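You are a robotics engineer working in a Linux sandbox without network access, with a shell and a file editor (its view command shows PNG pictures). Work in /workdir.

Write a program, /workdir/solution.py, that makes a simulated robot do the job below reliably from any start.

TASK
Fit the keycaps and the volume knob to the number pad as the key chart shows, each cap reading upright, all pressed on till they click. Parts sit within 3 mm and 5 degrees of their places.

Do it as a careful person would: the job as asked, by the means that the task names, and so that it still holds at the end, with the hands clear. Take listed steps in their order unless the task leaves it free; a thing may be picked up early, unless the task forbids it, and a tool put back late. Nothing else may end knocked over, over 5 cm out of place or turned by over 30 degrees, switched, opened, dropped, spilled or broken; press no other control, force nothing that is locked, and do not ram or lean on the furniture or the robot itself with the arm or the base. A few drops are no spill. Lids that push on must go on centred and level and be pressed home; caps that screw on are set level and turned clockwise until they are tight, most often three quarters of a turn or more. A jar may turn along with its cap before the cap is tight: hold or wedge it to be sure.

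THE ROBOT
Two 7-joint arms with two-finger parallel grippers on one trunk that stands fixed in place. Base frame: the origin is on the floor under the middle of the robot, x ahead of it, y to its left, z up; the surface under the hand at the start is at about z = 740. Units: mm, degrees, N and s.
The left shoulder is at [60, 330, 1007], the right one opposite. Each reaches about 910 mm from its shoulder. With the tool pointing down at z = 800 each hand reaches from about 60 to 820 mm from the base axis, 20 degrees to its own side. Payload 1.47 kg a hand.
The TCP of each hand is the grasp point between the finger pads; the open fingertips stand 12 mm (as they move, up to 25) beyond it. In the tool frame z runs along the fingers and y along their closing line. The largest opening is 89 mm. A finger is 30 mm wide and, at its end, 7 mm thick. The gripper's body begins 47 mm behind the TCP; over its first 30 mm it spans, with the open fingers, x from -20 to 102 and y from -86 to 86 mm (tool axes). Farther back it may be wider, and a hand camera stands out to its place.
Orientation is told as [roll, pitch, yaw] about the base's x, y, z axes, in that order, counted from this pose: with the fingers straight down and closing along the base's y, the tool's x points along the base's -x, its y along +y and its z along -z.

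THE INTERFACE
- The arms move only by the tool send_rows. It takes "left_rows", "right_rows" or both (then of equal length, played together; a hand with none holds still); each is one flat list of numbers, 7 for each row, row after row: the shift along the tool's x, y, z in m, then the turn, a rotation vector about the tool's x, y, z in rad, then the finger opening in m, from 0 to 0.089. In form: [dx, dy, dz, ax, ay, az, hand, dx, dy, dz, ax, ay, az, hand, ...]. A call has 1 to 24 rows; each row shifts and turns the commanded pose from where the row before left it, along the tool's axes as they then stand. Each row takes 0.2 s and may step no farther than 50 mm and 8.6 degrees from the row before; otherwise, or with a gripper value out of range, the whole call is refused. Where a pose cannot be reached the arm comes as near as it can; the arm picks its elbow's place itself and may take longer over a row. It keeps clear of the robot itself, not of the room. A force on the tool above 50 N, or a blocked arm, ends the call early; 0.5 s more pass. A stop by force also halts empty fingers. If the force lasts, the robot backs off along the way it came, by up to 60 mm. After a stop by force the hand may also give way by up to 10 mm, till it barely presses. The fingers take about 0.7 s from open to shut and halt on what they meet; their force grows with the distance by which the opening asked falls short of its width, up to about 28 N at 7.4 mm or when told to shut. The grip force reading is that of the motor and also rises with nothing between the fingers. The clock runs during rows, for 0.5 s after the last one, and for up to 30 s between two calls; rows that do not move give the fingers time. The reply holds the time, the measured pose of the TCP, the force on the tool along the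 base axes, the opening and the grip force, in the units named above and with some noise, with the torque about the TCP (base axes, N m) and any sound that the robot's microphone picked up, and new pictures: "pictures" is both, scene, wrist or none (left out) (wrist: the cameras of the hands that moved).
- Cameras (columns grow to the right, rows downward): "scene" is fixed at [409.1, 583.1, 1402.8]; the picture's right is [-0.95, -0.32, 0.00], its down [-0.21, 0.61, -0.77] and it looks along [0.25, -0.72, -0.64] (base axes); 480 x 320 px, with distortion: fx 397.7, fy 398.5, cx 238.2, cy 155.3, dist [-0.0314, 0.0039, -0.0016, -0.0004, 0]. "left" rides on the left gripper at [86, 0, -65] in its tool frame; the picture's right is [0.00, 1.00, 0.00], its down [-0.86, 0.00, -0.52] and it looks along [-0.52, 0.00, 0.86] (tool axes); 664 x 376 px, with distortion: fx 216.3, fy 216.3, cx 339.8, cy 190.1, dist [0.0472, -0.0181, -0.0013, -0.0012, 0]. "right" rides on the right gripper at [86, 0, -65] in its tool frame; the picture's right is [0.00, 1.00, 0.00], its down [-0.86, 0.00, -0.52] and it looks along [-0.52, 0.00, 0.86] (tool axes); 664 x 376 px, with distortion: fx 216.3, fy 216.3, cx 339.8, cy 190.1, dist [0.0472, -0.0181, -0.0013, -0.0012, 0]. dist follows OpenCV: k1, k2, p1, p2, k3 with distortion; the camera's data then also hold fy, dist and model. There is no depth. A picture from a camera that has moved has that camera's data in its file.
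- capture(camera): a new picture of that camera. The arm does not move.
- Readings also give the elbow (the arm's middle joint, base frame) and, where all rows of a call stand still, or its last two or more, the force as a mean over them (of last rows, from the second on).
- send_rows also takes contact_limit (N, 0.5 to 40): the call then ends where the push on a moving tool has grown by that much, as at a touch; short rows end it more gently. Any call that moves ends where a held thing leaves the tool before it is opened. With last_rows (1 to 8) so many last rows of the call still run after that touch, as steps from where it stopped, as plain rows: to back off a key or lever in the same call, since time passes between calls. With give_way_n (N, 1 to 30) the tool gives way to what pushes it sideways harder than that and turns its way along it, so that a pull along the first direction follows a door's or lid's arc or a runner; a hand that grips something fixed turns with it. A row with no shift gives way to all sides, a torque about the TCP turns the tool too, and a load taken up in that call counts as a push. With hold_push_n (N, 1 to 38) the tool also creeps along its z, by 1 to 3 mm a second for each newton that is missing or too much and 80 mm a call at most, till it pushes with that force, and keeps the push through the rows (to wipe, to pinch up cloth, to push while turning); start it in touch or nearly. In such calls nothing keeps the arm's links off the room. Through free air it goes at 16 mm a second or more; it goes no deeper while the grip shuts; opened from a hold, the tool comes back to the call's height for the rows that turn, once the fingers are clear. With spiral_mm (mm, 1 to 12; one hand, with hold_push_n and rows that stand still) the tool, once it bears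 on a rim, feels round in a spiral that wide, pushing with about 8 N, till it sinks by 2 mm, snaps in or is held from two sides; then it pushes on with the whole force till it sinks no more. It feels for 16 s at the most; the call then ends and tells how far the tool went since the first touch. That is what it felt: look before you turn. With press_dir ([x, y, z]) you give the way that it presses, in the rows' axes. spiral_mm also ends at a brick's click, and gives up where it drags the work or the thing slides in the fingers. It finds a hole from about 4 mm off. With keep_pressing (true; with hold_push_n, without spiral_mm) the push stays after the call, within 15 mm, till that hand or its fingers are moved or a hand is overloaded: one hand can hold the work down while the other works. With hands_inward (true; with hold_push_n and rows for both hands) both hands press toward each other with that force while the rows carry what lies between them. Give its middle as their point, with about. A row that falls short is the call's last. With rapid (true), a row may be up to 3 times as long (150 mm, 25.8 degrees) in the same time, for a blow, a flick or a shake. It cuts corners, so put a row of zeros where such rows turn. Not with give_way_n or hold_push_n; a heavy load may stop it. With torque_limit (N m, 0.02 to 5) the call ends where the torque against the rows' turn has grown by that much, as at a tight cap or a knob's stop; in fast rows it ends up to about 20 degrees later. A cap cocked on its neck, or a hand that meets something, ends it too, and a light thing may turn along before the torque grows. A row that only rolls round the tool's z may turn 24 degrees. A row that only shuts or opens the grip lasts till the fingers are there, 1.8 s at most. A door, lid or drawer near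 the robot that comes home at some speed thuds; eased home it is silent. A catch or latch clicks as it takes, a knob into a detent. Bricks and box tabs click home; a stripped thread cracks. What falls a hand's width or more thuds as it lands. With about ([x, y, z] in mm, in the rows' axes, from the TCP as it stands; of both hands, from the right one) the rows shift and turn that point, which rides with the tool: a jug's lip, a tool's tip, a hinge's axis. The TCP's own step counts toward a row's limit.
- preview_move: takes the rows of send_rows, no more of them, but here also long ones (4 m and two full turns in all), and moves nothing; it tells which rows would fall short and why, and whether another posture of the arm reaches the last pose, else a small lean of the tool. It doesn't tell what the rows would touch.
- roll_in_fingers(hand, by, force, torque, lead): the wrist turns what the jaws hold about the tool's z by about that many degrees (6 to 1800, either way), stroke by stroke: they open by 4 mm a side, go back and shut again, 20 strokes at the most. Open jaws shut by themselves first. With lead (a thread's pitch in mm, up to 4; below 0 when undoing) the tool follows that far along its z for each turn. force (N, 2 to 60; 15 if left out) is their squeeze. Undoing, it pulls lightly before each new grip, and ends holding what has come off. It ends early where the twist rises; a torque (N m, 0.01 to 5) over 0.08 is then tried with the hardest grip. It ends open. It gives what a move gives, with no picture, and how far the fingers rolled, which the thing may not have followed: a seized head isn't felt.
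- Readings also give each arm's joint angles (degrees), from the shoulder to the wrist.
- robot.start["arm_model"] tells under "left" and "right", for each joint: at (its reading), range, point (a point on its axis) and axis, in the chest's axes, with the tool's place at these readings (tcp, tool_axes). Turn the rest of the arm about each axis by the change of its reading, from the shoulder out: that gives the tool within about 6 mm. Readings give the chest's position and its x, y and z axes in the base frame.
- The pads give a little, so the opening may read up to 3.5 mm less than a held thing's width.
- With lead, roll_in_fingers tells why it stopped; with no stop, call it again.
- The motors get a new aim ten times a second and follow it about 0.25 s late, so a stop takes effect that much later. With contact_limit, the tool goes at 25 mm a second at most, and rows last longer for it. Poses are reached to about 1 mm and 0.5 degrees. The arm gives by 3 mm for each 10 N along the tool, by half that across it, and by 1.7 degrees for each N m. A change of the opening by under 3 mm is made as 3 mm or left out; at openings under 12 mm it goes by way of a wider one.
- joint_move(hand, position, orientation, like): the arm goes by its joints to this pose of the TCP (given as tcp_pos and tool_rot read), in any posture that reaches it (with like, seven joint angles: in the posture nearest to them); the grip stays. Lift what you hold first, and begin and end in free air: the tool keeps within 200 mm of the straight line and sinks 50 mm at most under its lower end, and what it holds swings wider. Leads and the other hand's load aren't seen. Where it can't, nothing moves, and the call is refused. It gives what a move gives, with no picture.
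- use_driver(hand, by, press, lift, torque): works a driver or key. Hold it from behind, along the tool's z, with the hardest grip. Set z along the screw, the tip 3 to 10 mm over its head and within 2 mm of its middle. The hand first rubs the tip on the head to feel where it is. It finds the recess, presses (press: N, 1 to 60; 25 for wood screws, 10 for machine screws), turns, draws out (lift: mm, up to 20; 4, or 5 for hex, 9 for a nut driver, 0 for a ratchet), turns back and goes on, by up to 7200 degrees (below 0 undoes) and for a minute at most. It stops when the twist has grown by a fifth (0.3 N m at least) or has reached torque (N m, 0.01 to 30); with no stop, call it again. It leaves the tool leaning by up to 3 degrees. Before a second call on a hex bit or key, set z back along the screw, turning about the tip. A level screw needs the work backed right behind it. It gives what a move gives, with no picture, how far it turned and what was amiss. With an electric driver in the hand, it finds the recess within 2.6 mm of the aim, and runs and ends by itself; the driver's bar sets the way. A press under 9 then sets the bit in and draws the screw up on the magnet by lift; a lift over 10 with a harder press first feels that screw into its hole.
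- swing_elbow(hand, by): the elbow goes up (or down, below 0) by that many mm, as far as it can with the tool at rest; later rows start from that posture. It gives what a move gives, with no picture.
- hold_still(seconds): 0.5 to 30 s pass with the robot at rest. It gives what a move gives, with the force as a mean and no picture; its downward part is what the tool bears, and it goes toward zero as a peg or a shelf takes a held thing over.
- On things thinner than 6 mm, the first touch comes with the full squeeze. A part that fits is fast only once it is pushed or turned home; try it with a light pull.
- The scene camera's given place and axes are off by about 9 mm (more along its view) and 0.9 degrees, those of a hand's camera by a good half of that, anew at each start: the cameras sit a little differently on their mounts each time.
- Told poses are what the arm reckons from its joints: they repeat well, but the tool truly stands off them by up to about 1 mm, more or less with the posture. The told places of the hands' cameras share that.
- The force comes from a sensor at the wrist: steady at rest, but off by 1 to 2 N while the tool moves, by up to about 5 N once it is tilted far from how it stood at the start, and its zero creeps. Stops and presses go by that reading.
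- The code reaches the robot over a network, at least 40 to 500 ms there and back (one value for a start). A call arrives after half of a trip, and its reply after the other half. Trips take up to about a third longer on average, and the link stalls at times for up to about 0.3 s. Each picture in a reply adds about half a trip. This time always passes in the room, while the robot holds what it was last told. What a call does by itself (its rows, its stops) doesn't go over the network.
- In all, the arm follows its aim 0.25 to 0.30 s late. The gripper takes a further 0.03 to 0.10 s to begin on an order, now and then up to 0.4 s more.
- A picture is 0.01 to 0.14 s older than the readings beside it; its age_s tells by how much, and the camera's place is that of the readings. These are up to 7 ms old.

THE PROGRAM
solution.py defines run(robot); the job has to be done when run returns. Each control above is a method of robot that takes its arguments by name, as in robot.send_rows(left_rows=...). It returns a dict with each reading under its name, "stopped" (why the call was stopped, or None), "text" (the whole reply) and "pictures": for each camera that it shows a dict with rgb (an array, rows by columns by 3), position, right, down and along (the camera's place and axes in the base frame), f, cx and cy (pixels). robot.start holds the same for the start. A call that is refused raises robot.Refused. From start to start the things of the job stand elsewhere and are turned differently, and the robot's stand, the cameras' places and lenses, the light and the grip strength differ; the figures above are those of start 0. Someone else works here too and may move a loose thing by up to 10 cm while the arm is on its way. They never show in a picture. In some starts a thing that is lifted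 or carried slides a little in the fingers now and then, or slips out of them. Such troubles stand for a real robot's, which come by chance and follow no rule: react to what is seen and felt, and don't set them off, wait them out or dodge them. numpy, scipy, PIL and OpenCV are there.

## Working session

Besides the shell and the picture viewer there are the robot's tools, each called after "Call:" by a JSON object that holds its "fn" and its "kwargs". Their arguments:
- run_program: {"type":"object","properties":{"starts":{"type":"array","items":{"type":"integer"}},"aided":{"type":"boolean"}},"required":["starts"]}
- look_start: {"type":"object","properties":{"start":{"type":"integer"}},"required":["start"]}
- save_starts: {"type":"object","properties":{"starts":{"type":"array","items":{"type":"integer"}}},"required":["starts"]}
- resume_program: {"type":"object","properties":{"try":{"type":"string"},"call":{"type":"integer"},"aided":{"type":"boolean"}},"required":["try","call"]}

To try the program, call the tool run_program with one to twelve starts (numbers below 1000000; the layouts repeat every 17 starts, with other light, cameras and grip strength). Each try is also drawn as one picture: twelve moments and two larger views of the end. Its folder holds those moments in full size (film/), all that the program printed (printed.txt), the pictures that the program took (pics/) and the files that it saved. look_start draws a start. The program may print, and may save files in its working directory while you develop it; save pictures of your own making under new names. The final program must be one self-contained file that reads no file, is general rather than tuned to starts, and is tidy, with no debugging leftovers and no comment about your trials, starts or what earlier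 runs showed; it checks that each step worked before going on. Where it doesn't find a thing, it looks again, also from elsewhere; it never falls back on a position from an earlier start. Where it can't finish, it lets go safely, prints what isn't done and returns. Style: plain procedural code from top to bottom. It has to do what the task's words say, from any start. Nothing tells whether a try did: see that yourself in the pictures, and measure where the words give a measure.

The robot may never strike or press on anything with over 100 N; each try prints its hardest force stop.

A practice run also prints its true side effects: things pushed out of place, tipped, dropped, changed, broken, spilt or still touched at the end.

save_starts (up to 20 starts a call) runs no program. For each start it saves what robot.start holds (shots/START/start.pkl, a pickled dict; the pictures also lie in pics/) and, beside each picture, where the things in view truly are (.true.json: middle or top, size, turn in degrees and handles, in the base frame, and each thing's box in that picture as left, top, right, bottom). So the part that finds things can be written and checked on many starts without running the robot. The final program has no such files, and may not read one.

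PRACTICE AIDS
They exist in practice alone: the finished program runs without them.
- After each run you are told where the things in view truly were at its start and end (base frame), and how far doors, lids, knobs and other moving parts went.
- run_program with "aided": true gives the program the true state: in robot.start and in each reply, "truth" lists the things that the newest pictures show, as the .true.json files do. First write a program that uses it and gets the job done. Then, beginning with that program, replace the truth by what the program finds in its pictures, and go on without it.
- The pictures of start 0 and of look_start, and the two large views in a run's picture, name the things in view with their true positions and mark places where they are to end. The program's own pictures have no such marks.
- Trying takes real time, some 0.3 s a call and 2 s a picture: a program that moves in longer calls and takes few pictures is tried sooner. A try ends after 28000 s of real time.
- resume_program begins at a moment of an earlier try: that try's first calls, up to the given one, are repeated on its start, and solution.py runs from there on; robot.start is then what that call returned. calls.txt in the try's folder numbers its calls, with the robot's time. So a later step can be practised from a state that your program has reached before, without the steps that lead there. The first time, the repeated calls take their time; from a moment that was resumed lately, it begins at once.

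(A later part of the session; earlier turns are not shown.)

Call:
{"fn": "run_program", "kwargs": {"starts": [0,6,9,22,28,30,31,25,16,24,29,19], "aided": true}}

```text
start 0: the program ran to its end; ended at 117 s after 83 calls; force stops 0; side effects: none; picture: runs/014_start0/film.png
truly, at the start (base frame, mm): number pad middle [659.0, -25.0, 754.0], turned 83.0 degrees; volume knob middle [585.0, 96.0, 747.0], turned 93.0 degrees; seven keycap middle [502.0, -108.0, 746.0], turned 176.0 degrees; eight keycap middle [672.0, -116.0, 746.0], turned -67.0 degrees; nine keycap middle [634.0, -132.0, 746.0], turned -16.0 degrees; minus keycap middle [656.0, 219.0, 746.0], turned 86.0 degrees; four keycap middle [533.0, 37.0, 746.0], turned 122.0 degrees; five keycap middle [525.0, -20.0, 746.0], turned -153.0 degrees; six keycap middle [436.0, 57.0, 746.0], turned -48.0 degrees; plus keycap middle [734.0, -177.0, 746.0], turned 30.0 degrees; one keycap middle [575.0, -137.0, 746.0], turned -133.0 degrees; two keycap middle [382.0, 77.0, 746.0], turned 124.0 degrees; three keycap middle [664.0, -232.0, 746.0], turned 153.0 degrees; enter keycap middle [564.0, 156.0, 746.0], turned -42.0 degrees; zero keycap middle [459.0, -87.0, 746.0], turned 119.0 degrees; point keycap middle [426.0, -5.0, 746.0], turned 95.0 degrees
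truly, at the end (base frame, mm): number pad middle [659.0, -25.0, 754.0], turned 83.0 degrees; volume knob middle [585.0, 96.0, 747.0], turned 93.0 degrees; seven keycap middle [502.0, -108.0, 746.0], turned 176.0 degrees; eight keycap middle [672.0, -116.0, 746.0], turned -67.0 degrees; nine keycap middle [634.0, -132.0, 746.0], turned -16.0 degrees; minus keycap middle [656.0, 219.0, 746.0], turned 86.0 degrees; four keycap middle [533.0, 37.0, 746.0], turned 122.0 degrees; five keycap middle [525.0, -20.0, 746.0], turned -153.0 degrees; six keycap middle [436.0, 57.0, 746.0], turned -48.0 degrees; plus keycap middle [734.0, -177.0, 746.0], turned 30.0 degrees; one keycap middle [575.0, -137.0, 746.0], turned -133.0 degrees; two keycap middle [382.0, 77.0, 746.0], turned 124.0 degrees; three keycap middle [664.0, -232.0, 746.0], turned 153.0 degrees; enter keycap middle [564.0, 156.0, 746.0], turned -42.0 degrees; zero keycap middle [459.0, -87.0, 746.0], turned 119.0 degrees; point keycap middle [426.0, -5.0, 746.0], turned 95.0 degrees
[566.6, 150.6, 840.0] [-0.1, 0.0, -69.2] F [-0.3, -0.1, 0.3] w 88.7 J [64, 32, -50, 109, 30, 53, 110]  
  t44.0 l travel [669.6, 180.4, 814.2] [-0.2, 0.2, -70.3] F [0.0, -0.1, -0.1] w 88.7 J [44, 49, -42, 84, 35, 62, 104]  
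  t47.0 l travel [589.2, 54.9, 815.9] [0.0, 0.2, -84.2] F [-0.1, -0.2, 0.2] w 88.7 J [60, 42, -42, 94, 32, 56, 104]  
  t49.3 l travel [571.2, 116.2, 815.2] [0.1, -0.2, -79.2] F [0.0, -0.1, 0.0] w 88.7 J [62, 36, -45, 106, 32, 51, 103]  
  t51.1 l  [570.9, 116.3, 879.5] [0.1, -0.2, -79.3] F [0.1, -0.3, -0.1] w 88.7 J [64, 29, -48, 104, 26, 58, 106]  
  t60.3 l park [449.7, 519.7, 949.0] [-0.2, 0.2, 90.1] F [0.2, -0.5, -0.1] w 88.7 J [52, -21, -72, 126, -23, 63, -98]  
  t62.1 r rise [449.7, -520.4, 950.0] [0.0, 0.1, -89.9] F [0.0, -0.2, 0.2] w 88.7 J [56, -26, -74, 125, -28, 66, -94]  
  t64.5 r straighten [ -6.  16.   0. 106.   0.  58. -96.] [597.7, -386.5, 909.6] [-0.2, 0.0, -90.1] F [0.2, -0.1, 0.3] w 88.7 J [-6, 17, 0, 106, 0, 58, -96]  
  t66.3 r travel [588.7, -386.7, 930.4] [-0.1, 0.0, -90.1] F [-0.1, 0.0, 0.1] w 88.7 J [-6, 14, 0, 106, 0, 60, -96]  
  t69.2 r travel [589.5, -226.3, 930.3] [0.4, 0.1, -89.7] F [0.1, 0.0, 0.2] w 88.7 J [5, 15, 7, 105, -2, 60, -78]  
  t72.2 r travel [589.7, -66.2, 930.7] [0.0, -0.1, -89.8] F [0.2, -0.1, 0.1] w 88.7 J [17, 26, 12, 89, -6, 66, -60]  
  t76.2 r travel [565.4, -149.2, 819.4] [0.1, -0.2, -33.4] F [0.2, 0.1, 0.2] w 88.7 J [2, 24, 19, 112, -11, 45, -120]  
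  t80.7 r travel [503.0, -104.2, 815.4] [0.1, -0.2, -103.1] F [0.3, 0.2, 0.2] w 88.7 J [17, 18, 10, 122, -5, 41, -46]  
  t84.9 r travel [484.7, -176.3, 849.4] [-0.1, -0.2, -163.3] F [0.0, 0.1, 0.0] w 88.7 J [18, 6, 2, 130, 0, 44, 3]  
  t89.1 r travel [495.8, -32.5, 815.2] [0.0, 0.0, 136.4] F [0.4, 0.0, 0.5] w 88.7 J [34, 22, 0, 114, 0, 43, 78]  
  t93.2 r travel [503.1, -102.4, 839.6] [-0.2, -0.1, 76.7] F [0.2, -0.1, 0.1] w 88.7 J [37, 15, -10, 121, 4, 44, 128]  
  t100.8 r travel [635.8, -37.1, 859.7] [0.0, -0.1, -153.2] F [0.2, 0.0, 0.1] w 88.7 J [20, 41, 11, 77, -8, 63, 4]  
  t105.9 r travel [670.9, -48.0, 859.6] [0.1, 0.1, -62.8] F [0.2, 0.0, 0.0] w 88.7 J [10, 50, 25, 65, -20, 69, -83]  
  t110.1 r travel [645.2, -24.0, 840.4] [0.1, 0.2, -3.0] F [0.2, 0.1, 0.1] w 88.7 J [5, 51, 36, 71, -29, 67, -135]  
  t111.6 r  [644.9, -23.1, 879.6] [0.1, 0.3, -3.0] F [0.1, 0.0, -0.4] w 88.7 J [6, 49, 36, 68, -28, 72, -136]  
  t116.6 r park [449.7, -519.6, 950.0] [0.2, 0.0, -89.8] F [0.3, 0.0, 0.3] w 88.7 J [-41, -6, 15, 126, 2, 59, -118]

start 6: the program ran to its end; ended at 108 s after 84 calls; force stops 0; side effects: none; picture: runs/014_start6/film.png
truly, at the start (base frame, mm): number pad middle [491.0, -173.0, 754.0], turned -115.0 degrees; volume knob middle [632.0, 29.0, 747.0], turned 67.0 degrees; seven keycap middle [589.0, -62.0, 746.0], turned 27.0 degrees; eight keycap middle [591.0, -21.0, 746.0], turned -81.0 degrees; nine keycap middle [614.0, -192.0, 746.0], turned 154.0 degrees; minus keycap middle [688.0, -268.0, 746.0], turned 34.0 degrees; four keycap middle [612.0, -248.0, 746.0], turned 154.0 degrees; five keycap middle [645.0, 89.0, 746.0], turned -134.0 degrees; six keycap middle [622.0, -113.0, 746.0], turned -19.0 degrees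; plus keycap middle [680.0, -211.0, 746.0], turned 121.0 degrees; one keycap middle [709.0, -37.0, 746.0], turned -98.0 degrees; two keycap middle [687.0, -160.0, 746.0], turned 172.0 degrees; three keycap middle [542.0, 97.0, 746.0], turned 166.0 degrees; enter keycap middle [480.0, -33.0, 746.0], turned 22.0 degrees; zero keycap middle [598.0, 180.0, 746.0], turned -37.0 degrees; point keycap middle [421.0, 5.0, 746.0], turned -34.0 degrees
truly, at the end (base frame, mm): number pad middle [491.0, -173.0, 754.0], turned -115.0 degrees; volume knob middle [632.0, 29.0, 747.0], turned 67.0 degrees; seven keycap middle [589.0, -62.0, 746.0], turned 27.0 degrees; eight keycap middle [591.0, -21.0, 746.0], turned -81.0 degrees; nine keycap middle [614.0, -192.0, 746.0], turned 154.0 degrees; minus keycap middle [688.0, -268.0, 746.0], turned 34.0 degrees; four keycap middle [612.0, -248.0, 746.0], turned 154.0 degrees; five keycap middle [645.0, 89.0, 746.0], turned -134.0 degrees; six keycap middle [622.0, -113.0, 746.0], turned -19.0 degrees; plus keycap middle [680.0, -211.0, 746.0], turned 121.0 degrees; one keycap middle [709.0, -37.0, 746.0], turned -98.0 degrees; two keycap middle [687.0, -160.0, 746.0], turned 172.0 degrees; three keycap middle [542.0, 97.0, 746.0], turned 166.0 degrees; enter keycap middle [480.0, -33.0, 746.0], turned 22.0 degrees; zero keycap middle [598.0, 180.0, 746.0], turned -37.0 degrees; point keycap middle [421.0, 5.0, 746.0], turned -34.0 degrees
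-26, 116, 11, 48, 9]  
  t40.1 l travel [467.1, 93.6, 815.8] [0.0, -0.1, -135.9] F [0.2, -0.3, 0.1] w 88.8 J [67, 17, -37, 127, 16, 40, 63]  
  t43.7 l travel [543.1, 91.3, 839.6] [-0.1, 0.0, -75.8] F [0.1, -0.1, 0.0] w 88.8 J [67, 30, -46, 109, 27, 52, 112]  
  t46.1 l travel [633.7, -11.8, 814.7] [-0.3, 0.0, -87.6] F [0.0, -0.2, -0.2] w 88.8 J [52, 54, -34, 69, 30, 66, 109]  
  t47.4 l  [634.4, -10.8, 878.9] [-0.1, 0.2, -87.5] F [0.7, 0.7, -0.7] w 88.8 J [52, 51, -38, 65, 29, 74, 110]  
  t55.7 l park [449.7, 520.2, 951.4] [-0.1, 0.1, 90.3] F [-0.1, -0.3, -0.2] w 88.8 J [34, -11, -58, 126, -11, 61, -107]  
  t58.3 r travel [590.0, -385.6, 929.9] [-0.1, 0.0, -90.1] F [0.0, 0.2, 0.0] w 88.8 J [-29, 15, 25, 106, -7, 61, -91]  
  t60.9 r travel [590.0, -225.8, 929.8] [-0.1, 0.0, -90.0] F [0.0, -0.2, 0.0] w 88.8 J [-16, 17, 30, 104, -10, 62, -72]  
  t63.2 r travel [589.4, -65.6, 929.8] [0.0, 0.1, -90.1] F [0.0, 0.2, 0.0] w 88.8 J [2, 29, 32, 89, -16, 67, -54]  
  t66.2 r travel [667.4, -246.7, 820.2] [-0.2, 0.0, -45.9] F [0.0, 0.1, 0.0] w 88.8 J [-17, 41, 32, 89, -25, 57, -112]  
  t70.2 r travel [615.9, -188.7, 814.2] [0.1, -0.1, -115.9] F [0.0, 0.1, 0.0] w 88.8 J [-5, 32, 22, 102, -16, 49, -40]  
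  t73.8 r travel [581.9, -254.4, 850.7] [-0.2, 0.3, -176.1] F [0.0, 0.4, 0.2] w 88.8 J [-3, 19, 12, 113, -5, 48, 8]  
  t77.4 r travel [624.2, -117.5, 813.8] [0.2, 0.2, 124.2] F [-0.1, 0.1, 0.0] w 88.8 J [18, 35, 3, 94, -3, 51, 78]  
  t81.0 r travel [616.5, -186.0, 840.0] [-0.1, 0.0, 63.9] F [0.0, 0.2, 0.0] w 88.8 J [23, 28, -9, 101, 6, 51, 127]  
  t84.6 r travel [663.9, -234.9, 814.8] [0.1, -0.1, 125.8] F [0.0, 0.1, 0.4] w 88.8 J [8, 37, 1, 91, -1, 52, 64]  
  t86.3 r travel [653.9, -180.4, 815.2] [0.0, -0.1, 130.9] F [-0.3, 0.1, 0.1] w 88.8 J [12, 37, 2, 91, -2, 52, 64]  
  t89.5 r travel [476.3, 8.3, 815.0] [-0.2, 0.0, 95.4] F [0.0, -0.1, -0.1] w 88.8 J [37, 24, 2, 112, -1, 44, 125]  
  t94.7 r travel [465.8, -181.6, 859.6] [-0.1, 0.2, -160.0] F [0.2, 0.0, 0.1] w 88.8 J [13, 2, 7, 134, 0, 44, 0]  
  t99.3 r travel [500.1, -197.4, 859.7] [-0.3, -0.2, -70.4] F [0.0, 0.1, 0.0] w 88.8 J [8, 7, 9, 128, -2, 46, -92]  
  t102.9 r travel [477.0, -170.7, 840.6] [-0.1, 0.2, -10.1] F [-0.1, 0.0, 0.2] w 88.8 J [6, 7, 15, 132, -3, 42, -147]  
  t104.0 r  [477.2, -170.5, 879.8] [0.0, -0.1, -9.8] F [-0.2, 0.0, -0.1] w 88.8 J [6, 2, 15, 130, -1, 48, -149]  
  t108.3 r park [450.9, -520.4, 949.1] [0.0, 0.2, -89.8] F [0.0, 0.1, 0.0] w 88.8 J [-18, -5, -8, 126, -1, 59, -116]

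start 9: the program ran to its end; ended at 117 s after 88 calls; force stops 0; side effects: none; picture: runs/014_start9/film.png
truly, at the start (base frame, mm): number pad middle [622.0, -37.0, 754.0], turned -14.0 degrees; volume knob middle [401.0, -189.0, 747.0], turned 20.0 degrees; seven keycap middle [532.0, 221.0, 746.0], turned 97.0 degrees; eight keycap middle [562.0, 73.0, 746.0], turned 61.0 degrees; nine keycap middle [710.0, -391.0, 746.0], turned -73.0 degrees; minus keycap middle [630.0, -255.0, 746.0], turned -27.0 degrees; four keycap middle [437.0, 102.0, 746.0], turned 117.0 degrees; five keycap middle [627.0, 164.0, 746.0], turned -106.0 degrees; six keycap middle [571.0, -150.0, 746.0], turned -84.0 degrees; plus keycap middle [559.0, -313.0, 746.0], turned -143.0 degrees; one keycap middle [485.0, -268.0, 746.0], turned 90.0 degrees; two keycap middle [529.0, -116.0, 746.0], turned 92.0 degrees; three keycap middle [519.0, -54.0, 746.0], turned -120.0 degrees; enter keycap middle [495.0, -101.0, 746.0], turned -178.0 degrees; zero keycap middle [453.0, 37.0, 746.0], turned 30.0 degrees; point keycap middle [532.0, 144.0, 746.0], turned 52.0 degrees
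truly, at the end (base frame, mm): number pad middle [622.0, -37.0, 754.0], turned -14.0 degrees; volume knob middle [401.0, -189.0, 747.0], turned 20.0 degrees; seven keycap middle [532.0, 221.0, 746.0], turned 97.0 degrees; eight keycap middle [562.0, 73.0, 746.0], turned 61.0 degrees; nine keycap middle [710.0, -391.0, 746.0], turned -73.0 degrees; minus keycap middle [630.0, -255.0, 746.0], turned -27.0 degrees; four keycap middle [437.0, 102.0, 746.0], turned 117.0 degrees; five keycap middle [627.0, 164.0, 746.0], turned -106.0 degrees; six keycap middle [571.0, -150.0, 746.0], turned -84.0 degrees; plus keycap middle [559.0, -313.0, 746.0], turned -143.0 degrees; one keycap middle [485.0, -268.0, 746.0], turned 90.0 degrees; two keycap middle [529.0, -116.0, 746.0], turned 92.0 degrees; three keycap middle [519.0, -54.0, 746.0], turned -120.0 degrees; enter keycap middle [495.0, -101.0, 746.0], turned -178.0 degrees; zero keycap middle [453.0, 37.0, 746.0], turned 30.0 degrees; point keycap middle [532.0, 144.0, 746.0], turned 52.0 degrees
139.0, 880.3] [-0.1, 0.0, -71.4] F [-0.2, 0.3, -0.3] w 89.0 J [33, 14, -12, 115, 4, 52, 128]  
  t53.5 l park [449.5, 520.1, 950.6] [0.1, 0.1, 90.2] F [0.0, 0.0, -0.2] w 89.0 J [17, -8, -41, 126, -6, 60, -111]  
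  t55.2 r rise [449.7, -520.6, 950.2] [0.0, 0.1, -90.1] F [-0.2, 0.3, -0.2] w 89.0 J [52, -21, -72, 125, -22, 63, -98]  
  t57.5 r straighten [ -6.  16.   0. 106.   0.  58. -96.] [597.2, -386.5, 909.9] [-0.1, 0.0, -90.1] F [-0.2, -0.2, 0.1] w 89.0 J [-6, 16, 0, 106, 0, 58, -96]  
  t59.2 r travel [589.9, -386.3, 930.2] [0.0, 0.0, -90.1] F [0.1, -0.1, -0.1] w 89.0 J [-6, 14, 0, 106, 0, 60, -96]  
  t62.0 r travel [589.2, -226.2, 930.5] [0.0, 0.1, -90.1] F [0.0, 0.0, -0.4] w 89.0 J [5, 15, 7, 104, -2, 61, -77]  
  t64.7 r travel [588.9, -65.8, 929.3] [-0.1, 0.1, -89.7] F [0.2, -0.1, -0.3] w 89.0 J [17, 26, 12, 90, -6, 65, -60]  
  t68.5 r travel [591.0, -159.8, 820.8] [-0.2, -0.2, -35.5] F [0.0, 0.3, -0.1] w 89.0 J [2, 28, 18, 106, -12, 48, -119]  
  t72.9 r travel [530.0, -112.3, 814.7] [0.2, 0.0, -105.5] F [-0.1, 0.0, 0.0] w 89.0 J [17, 21, 9, 117, -5, 42, -46]  
  t76.9 r travel [509.7, -183.2, 849.7] [-0.1, 0.1, -165.4] F [-0.1, 0.1, -0.2] w 89.0 J [18, 10, 0, 126, 0, 44, 3]  
  t80.9 r travel [525.4, -40.7, 815.2] [0.0, 0.1, 134.8] F [0.1, 0.1, -0.2] w 89.0 J [37, 26, -6, 109, 3, 45, 75]  
  t84.9 r travel [530.9, -109.8, 839.7] [-0.2, -0.1, 74.4] F [-0.2, 0.0, -0.2] w 89.0 J [42, 19, -17, 115, 8, 46, 125]  
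  t87.7 r travel [645.7, -216.6, 814.3] [0.1, 0.2, 67.6] F [0.2, 0.1, -0.2] w 89.0 J [27, 36, -19, 95, 14, 52, 115]  
  t90.0 r travel [578.0, -276.9, 814.5] [0.0, 0.2, 62.0] F [0.0, -0.1, 0.0] w 89.0 J [28, 23, -23, 116, 13, 44, 115]  
  t93.2 r travel [406.5, -148.5, 815.6] [-0.1, -0.2, 82.5] F [0.2, -0.1, -0.1] w 89.0 J [43, 1, -15, 145, 0, 34, 125]  
  t95.8 r travel [496.8, -59.7, 814.9] [0.2, 0.1, 87.9] F [0.2, 0.1, 0.1] w 89.0 J [43, 21, -11, 117, 6, 43, 120]  
  t101.7 r travel [599.0, -49.5, 860.0] [0.0, 0.1, -152.5] F [0.2, -0.2, 0.0] w 89.0 J [21, 33, 8, 90, -5, 57, 3]  
  t106.7 r travel [634.2, -60.5, 859.9] [0.1, 0.1, -62.6] F [-0.2, -0.3, 0.3] w 89.0 J [8, 40, 23, 81, -17, 62, -83]  
  t110.7 r travel [607.5, -36.1, 840.3] [0.0, 0.0, -2.3] F [0.1, 0.0, -0.1] w 89.0 J [3, 42, 34, 86, -26, 60, -135]  
  t112.1 r  [607.2, -36.1, 880.1] [0.1, -0.1, -2.3] F [0.1, 0.2, 0.2] w 89.0 J [2, 39, 36, 84, -24, 65, -136]  
  t116.8 r park [449.7, -520.4, 949.7] [0.1, 0.0, -89.9] F [0.2, -0.3, 0.0] w 89.0 J [-38, -6, 12, 126, 1, 59, -117]

start 22: the program ran to its end; ended at 111 s after 82 calls; force stops 0; side effects: none; picture: runs/014_start22/film.png
truly, at the start (base frame, mm): number pad middle [673.0, -85.0, 754.0], turned 172.0 degrees; volume knob middle [566.0, -240.0, 747.0], turned 94.0 degrees; seven keycap middle [729.0, 95.0, 746.0], turned 140.0 degrees; eight keycap middle [632.0, 208.0, 746.0], turned 81.0 degrees; nine keycap middle [498.0, -63.0, 746.0], turned 96.0 degrees; minus keycap middle [468.0, -113.0, 746.0], turned -150.0 degrees; four keycap middle [467.0, 169.0, 746.0], turned 95.0 degrees; five keycap middle [376.0, 172.0, 746.0], turned 147.0 degrees; six keycap middle [501.0, -255.0, 746.0], turned -59.0 degrees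; plus keycap middle [706.0, -271.0, 746.0], turned -66.0 degrees; one keycap middle [574.0, 75.0, 746.0], turned 132.0 degrees; two keycap middle [478.0, 60.0, 746.0], turned 70.0 degrees; three keycap middle [447.0, -20.0, 746.0], turned -5.0 degrees; enter keycap middle [695.0, -197.0, 746.0], turned 57.0 degrees; zero keycap middle [553.0, -69.0, 746.0], turned -77.0 degrees; point keycap middle [657.0, 250.0, 746.0], turned 87.0 degrees
truly, at the end (base frame, mm): number pad middle [673.0, -85.0, 754.0], turned 172.0 degrees; seven keycap middle [729.0, 95.0, 746.0], turned 140.0 degrees; eight keycap middle [632.0, 208.0, 746.0], turned 81.0 degrees; nine keycap middle [498.0, -63.0, 746.0], turned 96.0 degrees; minus keycap middle [468.0, -113.0, 746.0], turned -150.0 degrees; four keycap middle [467.0, 169.0, 746.0], turned 95.0 degrees; five keycap middle [376.0, 172.0, 746.0], turned 147.0 degrees; one keycap middle [574.0, 75.0, 746.0], turned 132.0 degrees; two keycap middle [478.0, 60.0, 746.0], turned 70.0 degrees; three keycap middle [447.0, -20.0, 746.0], turned -5.0 degrees; zero keycap middle [553.0, -69.0, 746.0], turned -77.0 degrees; point keycap middle [657.0, 250.0, 746.0], turned 87.0 degrees; thumb nut middle [460.0, 535.0, 746.0], turned 90.0 degrees; boot stick middle [582.0, 554.0, 767.0], turned -180.0 degrees; clip-on fan middle [560.0, 465.0, 747.0], turned -96.0 degrees; battery shell middle [565.0, -530.0, 748.0], turned -90.0 degrees
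, 37, -48]  
  t34.8 l travel [419.8, 117.8, 850.7] [-0.1, 0.1, 168.3] F [0.2, -0.4, -0.1] w 88.8 J [18, 0, 12, 138, 0, 42, 19]  
  t38.8 l travel [393.0, 159.5, 815.0] [0.4, -0.2, -131.7] F [0.1, -0.5, 0.3] w 88.8 J [16, -2, 11, 148, 1, 34, 74]  
  t42.8 l travel [468.7, 163.5, 839.6] [-0.3, 0.0, -71.2] F [-0.1, -0.4, 0.1] w 88.8 J [14, 6, 8, 133, -1, 42, 132]  
  t44.2 l  [468.6, 163.7, 879.4] [0.0, -0.1, -71.8] F [-0.1, -0.1, -0.2] w 88.8 J [14, 1, 8, 131, 0, 48, 130]  
  t53.5 l park [449.8, 520.6, 950.4] [0.1, -0.1, 89.9] F [0.2, -0.5, -0.1] w 88.8 J [5, -6, -30, 126, -4, 60, -113]  
  t56.4 r travel [589.8, -386.0, 929.9] [0.0, 0.2, -90.0] F [0.3, 0.0, -0.5] w 88.8 J [38, 20, -49, 105, 17, 62, -108]  
  t59.2 r travel [589.9, -226.2, 929.6] [0.0, 0.1, -90.0] F [0.0, -0.2, -0.1] w 88.8 J [50, 20, -45, 104, 16, 62, -90]  
  t62.0 r travel [590.0, -66.0, 928.9] [0.0, 0.0, -90.0] F [-0.1, -0.3, -0.1] w 88.8 J [56, 30, -38, 89, 20, 68, -76]  
  t66.0 r travel [532.4, -153.8, 820.5] [-0.2, 0.0, -32.2] F [0.2, -0.2, 0.0] w 88.8 J [48, 21, -29, 119, 14, 44, -137]  
  t70.4 r travel [468.3, -108.5, 814.5] [0.1, 0.0, -101.8] F [-0.1, -0.2, 0.0] w 88.8 J [70, 17, -42, 129, 17, 40, -62]  
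  t74.4 r travel [452.2, -181.0, 849.9] [0.1, 0.2, -161.9] F [0.1, 0.0, 0.0] w 88.8 J [76, 1, -56, 137, 1, 42, 2]  
  t78.4 r travel [460.4, -38.1, 814.9] [0.2, -0.1, 137.9] F [0.0, -0.2, 0.0] w 88.8 J [86, 28, -53, 120, 31, 47, 56]  
  t82.5 r travel [469.2, -107.5, 839.5] [0.0, -0.1, 78.1] F [0.2, 0.0, -0.2] w 88.8 J [96, 28, -71, 126, 36, 50, 104]  
  t84.7 r travel [469.9, -71.7, 815.0] [0.1, 0.1, 88.0] F [0.1, -0.2, 0.0] w 88.8 J [91, 32, -62, 122, 39, 49, 97]  
  t87.7 r travel [580.1, -201.9, 815.2] [0.2, 0.2, 70.2] F [0.2, -0.1, 0.1] w 88.8 J [66, 42, -60, 109, 44, 56, 95]  
  t91.6 r travel [667.6, -166.9, 815.4] [-0.1, 0.3, 131.7] F [-0.1, 0.0, 0.0] w 88.8 J [46, 49, -44, 84, 36, 61, 43]  
  t96.0 r travel [648.6, -95.2, 860.8] [-0.1, 0.1, -158.4] F [0.1, -0.2, 0.0] w 88.8 J [44, 42, -32, 81, 24, 64, -13]  
  t101.0 r travel [682.1, -108.2, 860.5] [0.0, -0.2, -68.1] F [0.1, 0.0, -0.1] w 88.8 J [29, 45, -14, 71, 11, 66, -98]  
  t105.0 r travel [658.8, -83.1, 840.8] [0.0, 0.0, -8.2] F [-0.2, -0.4, 0.1] w 88.8 J [25, 42, -4, 77, 3, 60, -151]  
  t106.4 r  [658.4, -83.7, 879.5] [0.0, 0.0, -8.3] F [0.0, -0.1, -0.5] w 88.8 J [25, 40, -3, 75, 2, 65, -151]  
  t111.2 r park [450.3, -520.8, 949.3] [0.3, 0.2, -89.9] F [0.1, 0.4, 0.1] w 88.8 J [3, -6, -29, 126, -3, 59, -114]

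start 28: the program ran to its end; ended at 107 s after 77 calls; force stops 0; side effects: none; picture: runs/014_start28/film.png
truly, at the start (base frame, mm): number pad middle [717.0, 22.0, 754.0], turned -2.0 degrees; volume knob middle [656.0, 154.0, 747.0], turned 134.0 degrees; seven keycap middle [583.0, 84.0, 746.0], turned -48.0 degrees; eight keycap middle [618.0, 374.0, 746.0], turned 106.0 degrees; nine keycap middle [574.0, 159.0, 746.0], turned 102.0 degrees; minus keycap middle [449.0, 265.0, 746.0], turned -45.0 degrees; four keycap middle [527.0, 208.0, 746.0], turned 174.0 degrees; five keycap middle [675.0, 321.0, 746.0], turned 52.0 degrees; six keycap middle [804.0, -153.0, 746.0], turned -159.0 degrees; plus keycap middle [613.0, 147.0, 746.0], turned 24.0 degrees; one keycap middle [724.0, -108.0, 746.0], turned 112.0 degrees; two keycap middle [766.0, 199.0, 746.0], turned 109.0 degrees; three keycap middle [598.0, -59.0, 746.0], turned 123.0 degrees; enter keycap middle [488.0, 117.0, 746.0], turned -62.0 degrees; zero keycap middle [596.0, -12.0, 746.0], turned 170.0 degrees; point keycap middle [501.0, 47.0, 746.0], turned 64.0 degrees
truly, at the end (base frame, mm): number pad middle [717.0, 22.0, 754.0], turned -2.0 degrees; volume knob middle [656.0, 154.0, 747.0], turned 134.0 degrees; seven keycap middle [583.0, 84.0, 746.0], turned -48.0 degrees; nine keycap middle [574.0, 159.0, 746.0], turned 102.0 degrees; minus keycap middle [449.0, 265.0, 746.0], turned -45.0 degrees; four keycap middle [527.0, 208.0, 746.0], turned 174.0 degrees; six keycap middle [804.0, -153.0, 746.0], turned -159.0 degrees; plus keycap middle [613.0, 147.0, 746.0], turned 24.0 degrees; one keycap middle [724.0, -108.0, 746.0], turned 112.0 degrees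; three keycap middle [598.0, -59.0, 746.0], turned 123.0 degrees; enter keycap middle [488.0, 117.0, 746.0], turned -62.0 degrees; zero keycap middle [596.0, -12.0, 746.0], turned 170.0 degrees; point keycap middle [501.0, 47.0, 746.0], turned 64.0 degrees; battery shell middle [615.0, -430.0, 748.0], turned -90.0 degrees; cell rest middle [660.0, -635.0, 743.0], turned -90.0 degrees; copper heat sink middle [705.0, 565.0, 751.0], turned -86.0 degrees
l travel [485.7, 151.5, 849.8] [0.1, 0.3, 175.3] F [0.0, 0.2, 0.0] w 88.7 J [88, 19, -67, 128, 25, 47, 0]  
  t36.4 l travel [454.0, 190.4, 815.0] [0.1, -0.1, -124.4] F [0.0, 0.0, 0.0] w 88.7 J [98, 28, -79, 136, 41, 45, 45]  
  t40.4 l travel [529.4, 202.3, 839.7] [-0.1, 0.2, -64.8] F [-0.2, 0.0, -0.1] w 88.7 J [84, 44, -77, 119, 50, 61, 96]  
  t42.9 l travel [463.3, 226.6, 814.8] [-0.2, 0.2, -69.5] F [0.1, 0.1, 0.1] w 88.7 J [96, 40, -83, 135, 52, 54, 88]  
  t45.4 l rise [463.5, 226.4, 900.4] [-0.1, -0.3, -69.5] F [0.1, 0.0, 0.0] w 88.7 J [107, 39, -101, 131, 43, 65, 92]  
  t48.3 l straighten [ 22.  16.   0. 106.   0.  58. 123.] [562.2, 130.0, 910.1] [-0.2, 0.1, -78.2] F [-0.1, 0.2, 0.0] w 88.7 J [22, 16, 0, 106, 0, 58, 124]  
  t50.7 l travel [621.5, 107.1, 814.9] [0.3, -0.1, -78.2] F [0.0, 0.1, 0.1] w 88.7 J [22, 35, -1, 94, 0, 51, 123]  
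  t53.0 l travel [664.9, 113.9, 815.3] [0.2, -0.1, -76.7] F [-0.2, -0.1, -0.1] w 88.7 J [21, 43, -1, 81, 1, 56, 122]  
  t56.1 l travel [490.5, 76.1, 815.3] [0.2, -0.2, -86.2] F [0.1, 0.1, 0.2] w 88.7 J [29, 18, 2, 121, -1, 41, 125]  
  t57.8 l  [490.4, 76.2, 880.0] [0.0, 0.3, -86.7] F [0.1, 0.0, -0.3] w 88.7 J [29, 12, 2, 118, -1, 51, 124]  
  t66.7 l park [451.1, 519.8, 951.0] [0.2, -0.3, 89.9] F [-0.1, 0.0, 0.0] w 88.7 J [8, -6, -33, 126, -4, 60, -112]  
  t69.7 r travel [590.3, -386.0, 929.7] [-0.1, 0.0, -90.1] F [-0.4, -0.2, 0.2] w 88.7 J [3, 14, -10, 106, 3, 60, -98]  
  t72.5 r travel [589.8, -225.5, 929.7] [-0.1, 0.0, -90.1] F [-0.3, 0.0, 0.4] w 88.7 J [14, 15, -3, 104, 1, 61, -79]  
  t75.4 r travel [589.5, -66.1, 930.0] [0.2, 0.1, -89.7] F [0.0, -0.1, 0.4] w 88.7 J [24, 25, 3, 90, -1, 65, -63]  
  t79.3 r travel [661.2, -101.0, 820.0] [0.2, -0.1, -33.3] F [0.3, 0.1, 0.4] w 88.7 J [14, 43, 9, 80, -8, 57, -122]  
  t83.8 r travel [599.0, -55.1, 815.0] [-0.3, 0.0, -103.1] F [0.3, -0.1, 0.4] w 88.7 J [28, 36, -2, 93, 1, 52, -51]  
  t87.9 r travel [580.2, -126.4, 850.6] [-0.1, 0.2, -163.1] F [-0.1, 0.0, 0.3] w 88.7 J [35, 25, -15, 105, 8, 51, -1]  
  t92.0 r travel [591.9, 16.1, 814.5] [0.3, 0.0, 136.7] F [-0.1, -0.2, 0.4] w 88.7 J [48, 44, -21, 82, 17, 57, 67]  
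  t96.1 r travel [599.6, -53.2, 840.0] [0.0, -0.1, 76.6] F [0.0, 0.2, 0.4] w 88.7 J [54, 39, -35, 91, 25, 58, 115]  
  t97.5 r  [599.8, -53.0, 880.2] [0.0, -0.2, 76.7] F [-0.3, -0.2, 0.0] w 88.7 J [55, 36, -36, 89, 23, 63, 117]  
  t106.7 r park [449.1, -520.0, 950.6] [0.2, 0.1, -90.2] F [-0.1, 0.4, 0.4] w 88.7 J [34, -11, -57, 126, -10, 60, -108]

start 30: the program ran to its end; ended at 112 s after 86 calls; force stops 0; side effects: none; picture: runs/014_start30/film.png
truly, at the start (base frame, mm): number pad middle [672.0, 39.0, 754.0], turned 116.0 degrees; volume knob middle [610.0, -144.0, 747.0], turned -6.0 degrees; seven keycap middle [542.0, 95.0, 746.0], turned -163.0 degrees; eight keycap middle [480.0, -6.0, 746.0], turned -15.0 degrees; nine keycap middle [669.0, 149.0, 746.0], turned 124.0 degrees; minus keycap middle [601.0, 340.0, 746.0], turned 68.0 degrees; four keycap middle [480.0, 121.0, 746.0], turned -34.0 degrees; five keycap middle [504.0, 257.0, 746.0], turned -133.0 degrees; six keycap middle [389.0, -181.0, 746.0], turned 70.0 degrees; plus keycap middle [552.0, -65.0, 746.0], turned -159.0 degrees; one keycap middle [635.0, -93.0, 746.0], turned -171.0 degrees; two keycap middle [668.0, 191.0, 746.0], turned -41.0 degrees; three keycap middle [743.0, -179.0, 746.0], turned 52.0 degrees; enter keycap middle [536.0, -199.0, 746.0], turned 175.0 degrees; zero keycap middle [569.0, 204.0, 746.0], turned 148.0 degrees; point keycap middle [502.0, 32.0, 746.0], turned 0.0 degrees
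truly, at the end (base frame, mm): number pad middle [672.0, 39.0, 754.0], turned 116.0 degrees; volume knob middle [610.0, -144.0, 747.0], turned -6.0 degrees; seven keycap middle [542.0, 95.0, 746.0], turned -163.0 degrees; eight keycap middle [480.0, -6.0, 746.0], turned -15.0 degrees; nine keycap middle [669.0, 149.0, 746.0], turned 124.0 degrees; minus keycap middle [601.0, 340.0, 746.0], turned 68.0 degrees; four keycap middle [480.0, 121.0, 746.0], turned -34.0 degrees; five keycap middle [504.0, 257.0, 746.0], turned -133.0 degrees; six keycap middle [389.0, -181.0, 746.0], turned 70.0 degrees; plus keycap middle [552.0, -65.0, 746.0], turned -159.0 degrees; one keycap middle [635.0, -93.0, 746.0], turned -171.0 degrees; two keycap middle [668.0, 191.0, 746.0], turned -41.0 degrees; three keycap middle [743.0, -179.0, 746.0], turned 52.0 degrees; enter keycap middle [536.0, -199.0, 746.0], turned 175.0 degrees; zero keycap middle [569.0, 204.0, 746.0], turned 148.0 degrees; point keycap middle [502.0, 32.0, 746.0], turned 0.0 degrees
ravel [621.9, 305.0, 814.6] [0.2, 0.1, -59.0] F [0.0, 0.1, 0.1] w 88.9 J [33, 33, -34, 104, 24, 50, 108]  
  t48.9 l travel [648.7, 50.8, 860.2] [-0.1, 0.1, 154.8] F [-0.1, 0.2, 0.2] w 88.9 J [27, 42, -2, 75, 1, 63, -1]  
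  t53.7 l travel [683.3, 62.6, 860.6] [0.0, 0.1, 64.7] F [0.1, -0.1, 0.6] w 88.9 J [15, 50, 14, 62, -12, 69, -87]  
  t57.5 l travel [657.6, 37.7, 840.2] [0.0, -0.1, 4.3] F [0.0, 0.2, 0.0] w 88.9 J [10, 49, 25, 70, -21, 65, -139]  
  t59.0 l  [658.0, 37.8, 880.1] [-0.1, -0.1, 4.4] F [-0.2, 0.1, 0.0] w 88.9 J [10, 47, 26, 67, -20, 70, -140]  
  t63.8 l park [449.5, 520.1, 949.5] [0.0, 0.2, 89.8] F [-0.1, -0.1, 0.3] w 88.9 J [-27, -6, 1, 126, 0, 60, -116]  
  t65.4 r rise [450.0, -520.4, 950.1] [0.2, 0.1, -90.0] F [0.0, 0.0, -0.1] w 88.9 J [53, -23, -73, 125, -24, 64, -97]  
  t67.7 r straighten [ -6.  16.   0. 106.   0.  58. -96.] [596.9, -386.6, 909.8] [0.1, 0.1, -90.0] F [0.1, -0.2, 0.0] w 88.9 J [-7, 16, 1, 106, 0, 58, -96]  
  t69.3 r travel [589.7, -386.2, 930.3] [-0.2, -0.2, -90.0] F [0.0, 0.2, 0.2] w 88.9 J [-7, 14, 1, 106, 0, 61, -96]  
  t71.9 r travel [589.6, -225.9, 930.3] [-0.2, -0.1, -90.0] F [0.0, 0.0, 0.4] w 88.9 J [5, 15, 7, 104, -2, 61, -77]  
  t74.5 r travel [589.9, -65.7, 930.3] [0.1, 0.1, -90.1] F [-0.3, -0.3, 0.0] w 88.9 J [17, 26, 12, 90, -6, 65, -60]  
  t77.7 r travel [590.7, -252.6, 819.8] [-0.1, 0.0, -44.5] F [-0.2, 0.0, -0.2] w 88.9 J [-5, 24, 14, 112, -8, 45, -122]  
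  t81.9 r travel [537.6, -195.0, 815.2] [0.0, 0.2, -114.7] F [0.1, -0.1, -0.2] w 88.9 J [10, 18, 6, 122, -2, 41, -48]  
  t85.8 r travel [505.6, -262.4, 850.4] [-0.1, 0.2, -174.5] F [-0.2, -0.1, 0.1] w 88.9 J [11, 6, -2, 131, 0, 43, 3]  
  t89.7 r travel [544.2, -124.2, 814.4] [0.2, -0.1, 125.4] F [0.0, -0.4, -0.3] w 88.9 J [26, 22, -4, 114, 2, 43, 76]  
  t93.5 r travel [538.0, -193.3, 840.4] [0.1, -0.1, 65.4] F [-0.2, 0.0, 0.2] w 88.9 J [30, 15, -15, 121, 6, 45, 126]  
  t96.3 r travel [553.6, -24.6, 814.7] [0.0, 0.2, 88.2] F [-0.1, 0.2, 0.1] w 88.9 J [39, 32, -9, 100, 6, 49, 120]  
  t98.7 r travel [618.3, -104.0, 815.1] [-0.1, 0.1, 78.7] F [0.1, 0.2, 0.0] w 88.9 J [32, 36, -12, 94, 9, 51, 118]  
  t100.9 r travel [545.8, -158.7, 814.7] [-0.3, -0.1, 75.3] F [-0.1, -0.1, 0.2] w 88.9 J [33, 21, -14, 118, 7, 42, 119]  
  t102.4 r  [546.5, -158.5, 881.1] [-0.2, 0.0, 75.3] F [-0.2, 0.1, 0.0] w 88.9 J [34, 14, -15, 114, 5, 52, 121]  
  t111.5 r park [451.0, -519.9, 951.5] [0.0, 0.0, -89.9] F [0.1, 0.2, 0.1] w 88.9 J [11, -7, -36, 126, -5, 60, -112]

start 31: the program ran to its end; ended at 107 s after 75 calls; force stops 0; side effects: none; picture: runs/014_start31/film.png
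truly, at the start (base frame, mm): number pad middle [697.0, -64.0, 754.0], turned 93.0 degrees; volume knob middle [753.0, -281.0, 747.0], turned -45.0 degrees; seven keycap middle [664.0, 134.0, 746.0], turned 88.0 degrees; eight keycap middle [730.0, 52.0, 746.0], turned 6.0 degrees; nine keycap middle [593.0, -53.0, 746.0], turned 153.0 degrees; minus keycap middle [641.0, -195.0, 746.0], turned -138.0 degrees; four keycap middle [573.0, -108.0, 746.0], turned -134.0 degrees; five keycap middle [603.0, 110.0, 746.0], turned -44.0 degrees; six keycap middle [513.0, -192.0, 746.0], turned -49.0 degrees; plus keycap middle [461.0, -79.0, 746.0], turned 34.0 degrees; one keycap middle [767.0, 115.0, 746.0], turned 86.0 degrees; two keycap middle [572.0, 44.0, 746.0], turned -144.0 degrees; three keycap middle [666.0, -266.0, 746.0], turned -161.0 degrees; enter keycap middle [770.0, -196.0, 746.0], turned -175.0 degrees; zero keycap middle [716.0, -182.0, 746.0], turned 159.0 degrees; point keycap middle [729.0, 210.0, 746.0], turned -132.0 degrees
truly, at the end (base frame, mm): number pad middle [720.0, -46.0, 754.0], turned 93.0 degrees; seven keycap middle [664.0, 134.0, 746.0], turned 88.0 degrees; eight keycap middle [730.0, 52.0, 746.0], turned 6.0 degrees; nine keycap middle [593.0, -53.0, 746.0], turned 153.0 degrees; four keycap middle [573.0, -108.0, 746.0], turned -134.0 degrees; five keycap middle [603.0, 110.0, 746.0], turned -44.0 degrees; plus keycap middle [461.0, -79.0, 746.0], turned 34.0 degrees; one keycap middle [767.0, 115.0, 746.0], turned 86.0 degrees; two keycap middle [572.0, 44.0, 746.0], turned -144.0 degrees; point keycap middle [729.0, 210.0, 746.0], turned -132.0 degrees; thumb nut middle [510.0, 485.0, 746.0], turned 90.0 degrees;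 thumb nut middle [518.0, 430.0, 746.0], turned 90.0 degrees; boot stick middle [632.0, 504.0, 767.0], turned -180.0 degrees; battery shell middle [615.0, -580.0, 748.0], turned -90.0 degrees; blade fuse middle [602.0, -407.0, 752.0], turned -90.0 degrees; clip-on fan middle [610.0, 415.0, 747.0], turned -96.0 degrees
7, 105.9, 815.1] [-0.3, -0.1, 107.7] F [-0.1, 0.1, 0.2] w 88.8 J [27, 33, -5, 98, 4, 49, -52]  
  t31.7 l travel [554.8, 59.2, 850.1] [0.1, -0.1, 167.9] F [-0.1, 0.2, 0.1] w 88.8 J [43, 26, -17, 103, 9, 52, 10]  
  t35.7 l travel [528.4, 101.7, 814.5] [0.1, -0.1, -131.9] F [0.0, -0.1, 0.0] w 88.8 J [51, 24, -26, 116, 15, 44, 64]  
  t39.9 l travel [604.9, 103.7, 839.9] [-0.1, 0.0, -72.2] F [-0.2, 0.0, 0.3] w 88.8 J [53, 37, -37, 96, 26, 57, 114]  
  t41.3 l  [604.6, 104.1, 880.6] [-0.1, -0.1, -72.2] F [0.1, 0.5, -0.2] w 88.8 J [53, 33, -38, 94, 23, 61, 116]  
  t50.5 l park [449.6, 519.7, 951.0] [0.1, 0.1, 90.2] F [-0.3, -0.3, 0.2] w 88.8 J [33, -11, -57, 126, -10, 61, -108]  
  t52.2 r rise [449.4, -520.1, 950.3] [0.1, 0.0, -90.0] F [-0.1, 0.2, -0.3] w 88.8 J [53, -22, -72, 125, -24, 64, -97]  
  t54.5 r straighten [ -6.  16.   0. 106.   0.  58. -96.] [597.6, -387.1, 909.6] [-0.2, 0.2, -90.0] F [0.2, -0.1, -0.2] w 88.8 J [-6, 17, 0, 106, 0, 58, -96]  
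  t56.2 r travel [589.2, -385.2, 930.0] [0.3, -0.1, -89.9] F [0.0, -0.1, 0.1] w 88.8 J [-6, 13, 0, 106, 0, 60, -96]  
  t59.0 r travel [589.7, -225.6, 929.5] [0.3, -0.1, -89.9] F [-0.1, -0.1, 0.1] w 88.8 J [5, 15, 7, 104, -2, 60, -77]  
  t61.8 r travel [589.9, -66.3, 929.3] [0.3, -0.1, -89.9] F [0.0, -0.2, 0.2] w 88.8 J [17, 26, 12, 90, -6, 65, -60]  
  t65.4 r travel [568.1, -244.3, 820.7] [-0.1, 0.2, -43.0] F [-0.2, -0.2, -0.2] w 88.8 J [-4, 20, 14, 117, -7, 44, -122]  
  t69.7 r travel [514.6, -188.8, 815.5] [0.1, -0.1, -113.0] F [0.0, 0.1, 0.4] w 88.8 J [10, 14, 7, 126, -3, 39, -48]  
  t73.7 r travel [484.2, -255.7, 849.8] [0.0, 0.0, -173.2] F [0.1, 0.0, -0.2] w 88.8 J [10, 3, 0, 135, 0, 42, 3]  
  t77.7 r travel [519.0, -116.9, 814.3] [0.2, -0.2, 126.8] F [-0.1, 0.0, -0.2] w 88.8 J [25, 19, 0, 119, 0, 42, 78]  
  t81.6 r travel [515.2, -186.0, 839.9] [-0.1, 0.0, 66.7] F [-0.1, 0.2, -0.1] w 88.8 J [28, 12, -10, 125, 3, 43, 129]  
  t84.4 r travel [652.9, -155.4, 814.5] [0.1, -0.1, 72.8] F [0.3, 0.0, 0.0] w 88.8 J [23, 38, -8, 89, 6, 53, 120]  
  t87.8 r travel [459.2, -38.3, 815.1] [-0.2, 0.1, 92.2] F [0.0, 0.0, 0.0] w 88.8 J [38, 17, -2, 122, 1, 40, 124]  
  t100.2 r travel [706.0, -44.6, 839.6] [-0.1, 0.2, -6.6] F [0.0, -0.1, 0.3] w 88.8 J [10, 64, 34, 44, -31, 78, -139]  
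  t101.6 r  [706.1, -45.4, 879.1] [0.1, 0.0, -6.7] F [-0.4, 0.1, 0.0] w 88.8 J [12, 63, 34, 40, -30, 83, -140]  
  t106.5 r park [449.7, -520.2, 950.2] [0.2, 0.0, -90.1] F [0.1, 0.4, 0.1] w 88.8 J [-45, -6, 18, 126, 2, 59, -118]

start 25: the program ran to its end; ended at 102 s after 85 calls; force stops 0; side effects: none; picture: runs/014_start25/film.png
truly, at the start (base frame, mm): number pad middle [572.0, -191.0, 754.0], turned 160.0 degrees; volume knob middle [664.0, -34.0, 747.0], turned 94.0 degrees; seven keycap middle [427.0, -72.0, 746.0], turned -55.0 degrees; eight keycap middle [725.0, 120.0, 746.0], turned -178.0 degrees; nine keycap middle [364.0, -190.0, 746.0], turned -66.0 degrees; minus keycap middle [631.0, -80.0, 746.0], turned -58.0 degrees; four keycap middle [658.0, 54.0, 746.0], turned -146.0 degrees; five keycap middle [565.0, 62.0, 746.0], turned -99.0 degrees; six keycap middle [455.0, -336.0, 746.0], turned 126.0 degrees; plus keycap middle [462.0, -188.0, 746.0], turned 89.0 degrees; one keycap middle [692.0, -74.0, 746.0], turned 64.0 degrees; two keycap middle [547.0, -18.0, 746.0], turned -28.0 degrees; three keycap middle [676.0, -237.0, 746.0], turned 1.0 degrees; enter keycap middle [503.0, 109.0, 746.0], turned 54.0 degrees; zero keycap middle [604.0, 206.0, 746.0], turned -2.0 degrees; point keycap middle [482.0, 37.0, 746.0], turned 152.0 degrees
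truly, at the end (base frame, mm): number pad middle [572.0, -191.0, 754.0], turned 160.0 degrees; volume knob middle [664.0, -34.0, 747.0], turned 94.0 degrees; seven keycap middle [427.0, -72.0, 746.0], turned -55.0 degrees; eight keycap middle [725.0, 120.0, 746.0], turned -178.0 degrees; nine keycap middle [364.0, -190.0, 746.0], turned -66.0 degrees; minus keycap middle [631.0, -80.0, 746.0], turned -58.0 degrees; four keycap middle [658.0, 54.0, 746.0], turned -146.0 degrees; five keycap middle [565.0, 62.0, 746.0], turned -99.0 degrees; six keycap middle [455.0, -336.0, 746.0], turned 126.0 degrees; plus keycap middle [462.0, -188.0, 746.0], turned 89.0 degrees; one keycap middle [692.0, -74.0, 746.0], turned 64.0 degrees; two keycap middle [547.0, -18.0, 746.0], turned -28.0 degrees; three keycap middle [676.0, -237.0, 746.0], turned 1.0 degrees; enter keycap middle [503.0, 109.0, 746.0], turned 54.0 degrees; zero keycap middle [604.0, 206.0, 746.0], turned -2.0 degrees; point keycap middle [482.0, 37.0, 746.0], turned 152.0 degrees
0, -86.2] F [-0.3, 0.0, 0.0] w 88.7 J [57, 23, -28, 116, 16, 44, 113]  
  t38.9 l  [505.8, 68.7, 880.2] [0.3, -0.3, -86.7] F [0.0, 0.0, -0.3] w 88.7 J [59, 16, -30, 114, 10, 52, 116]  
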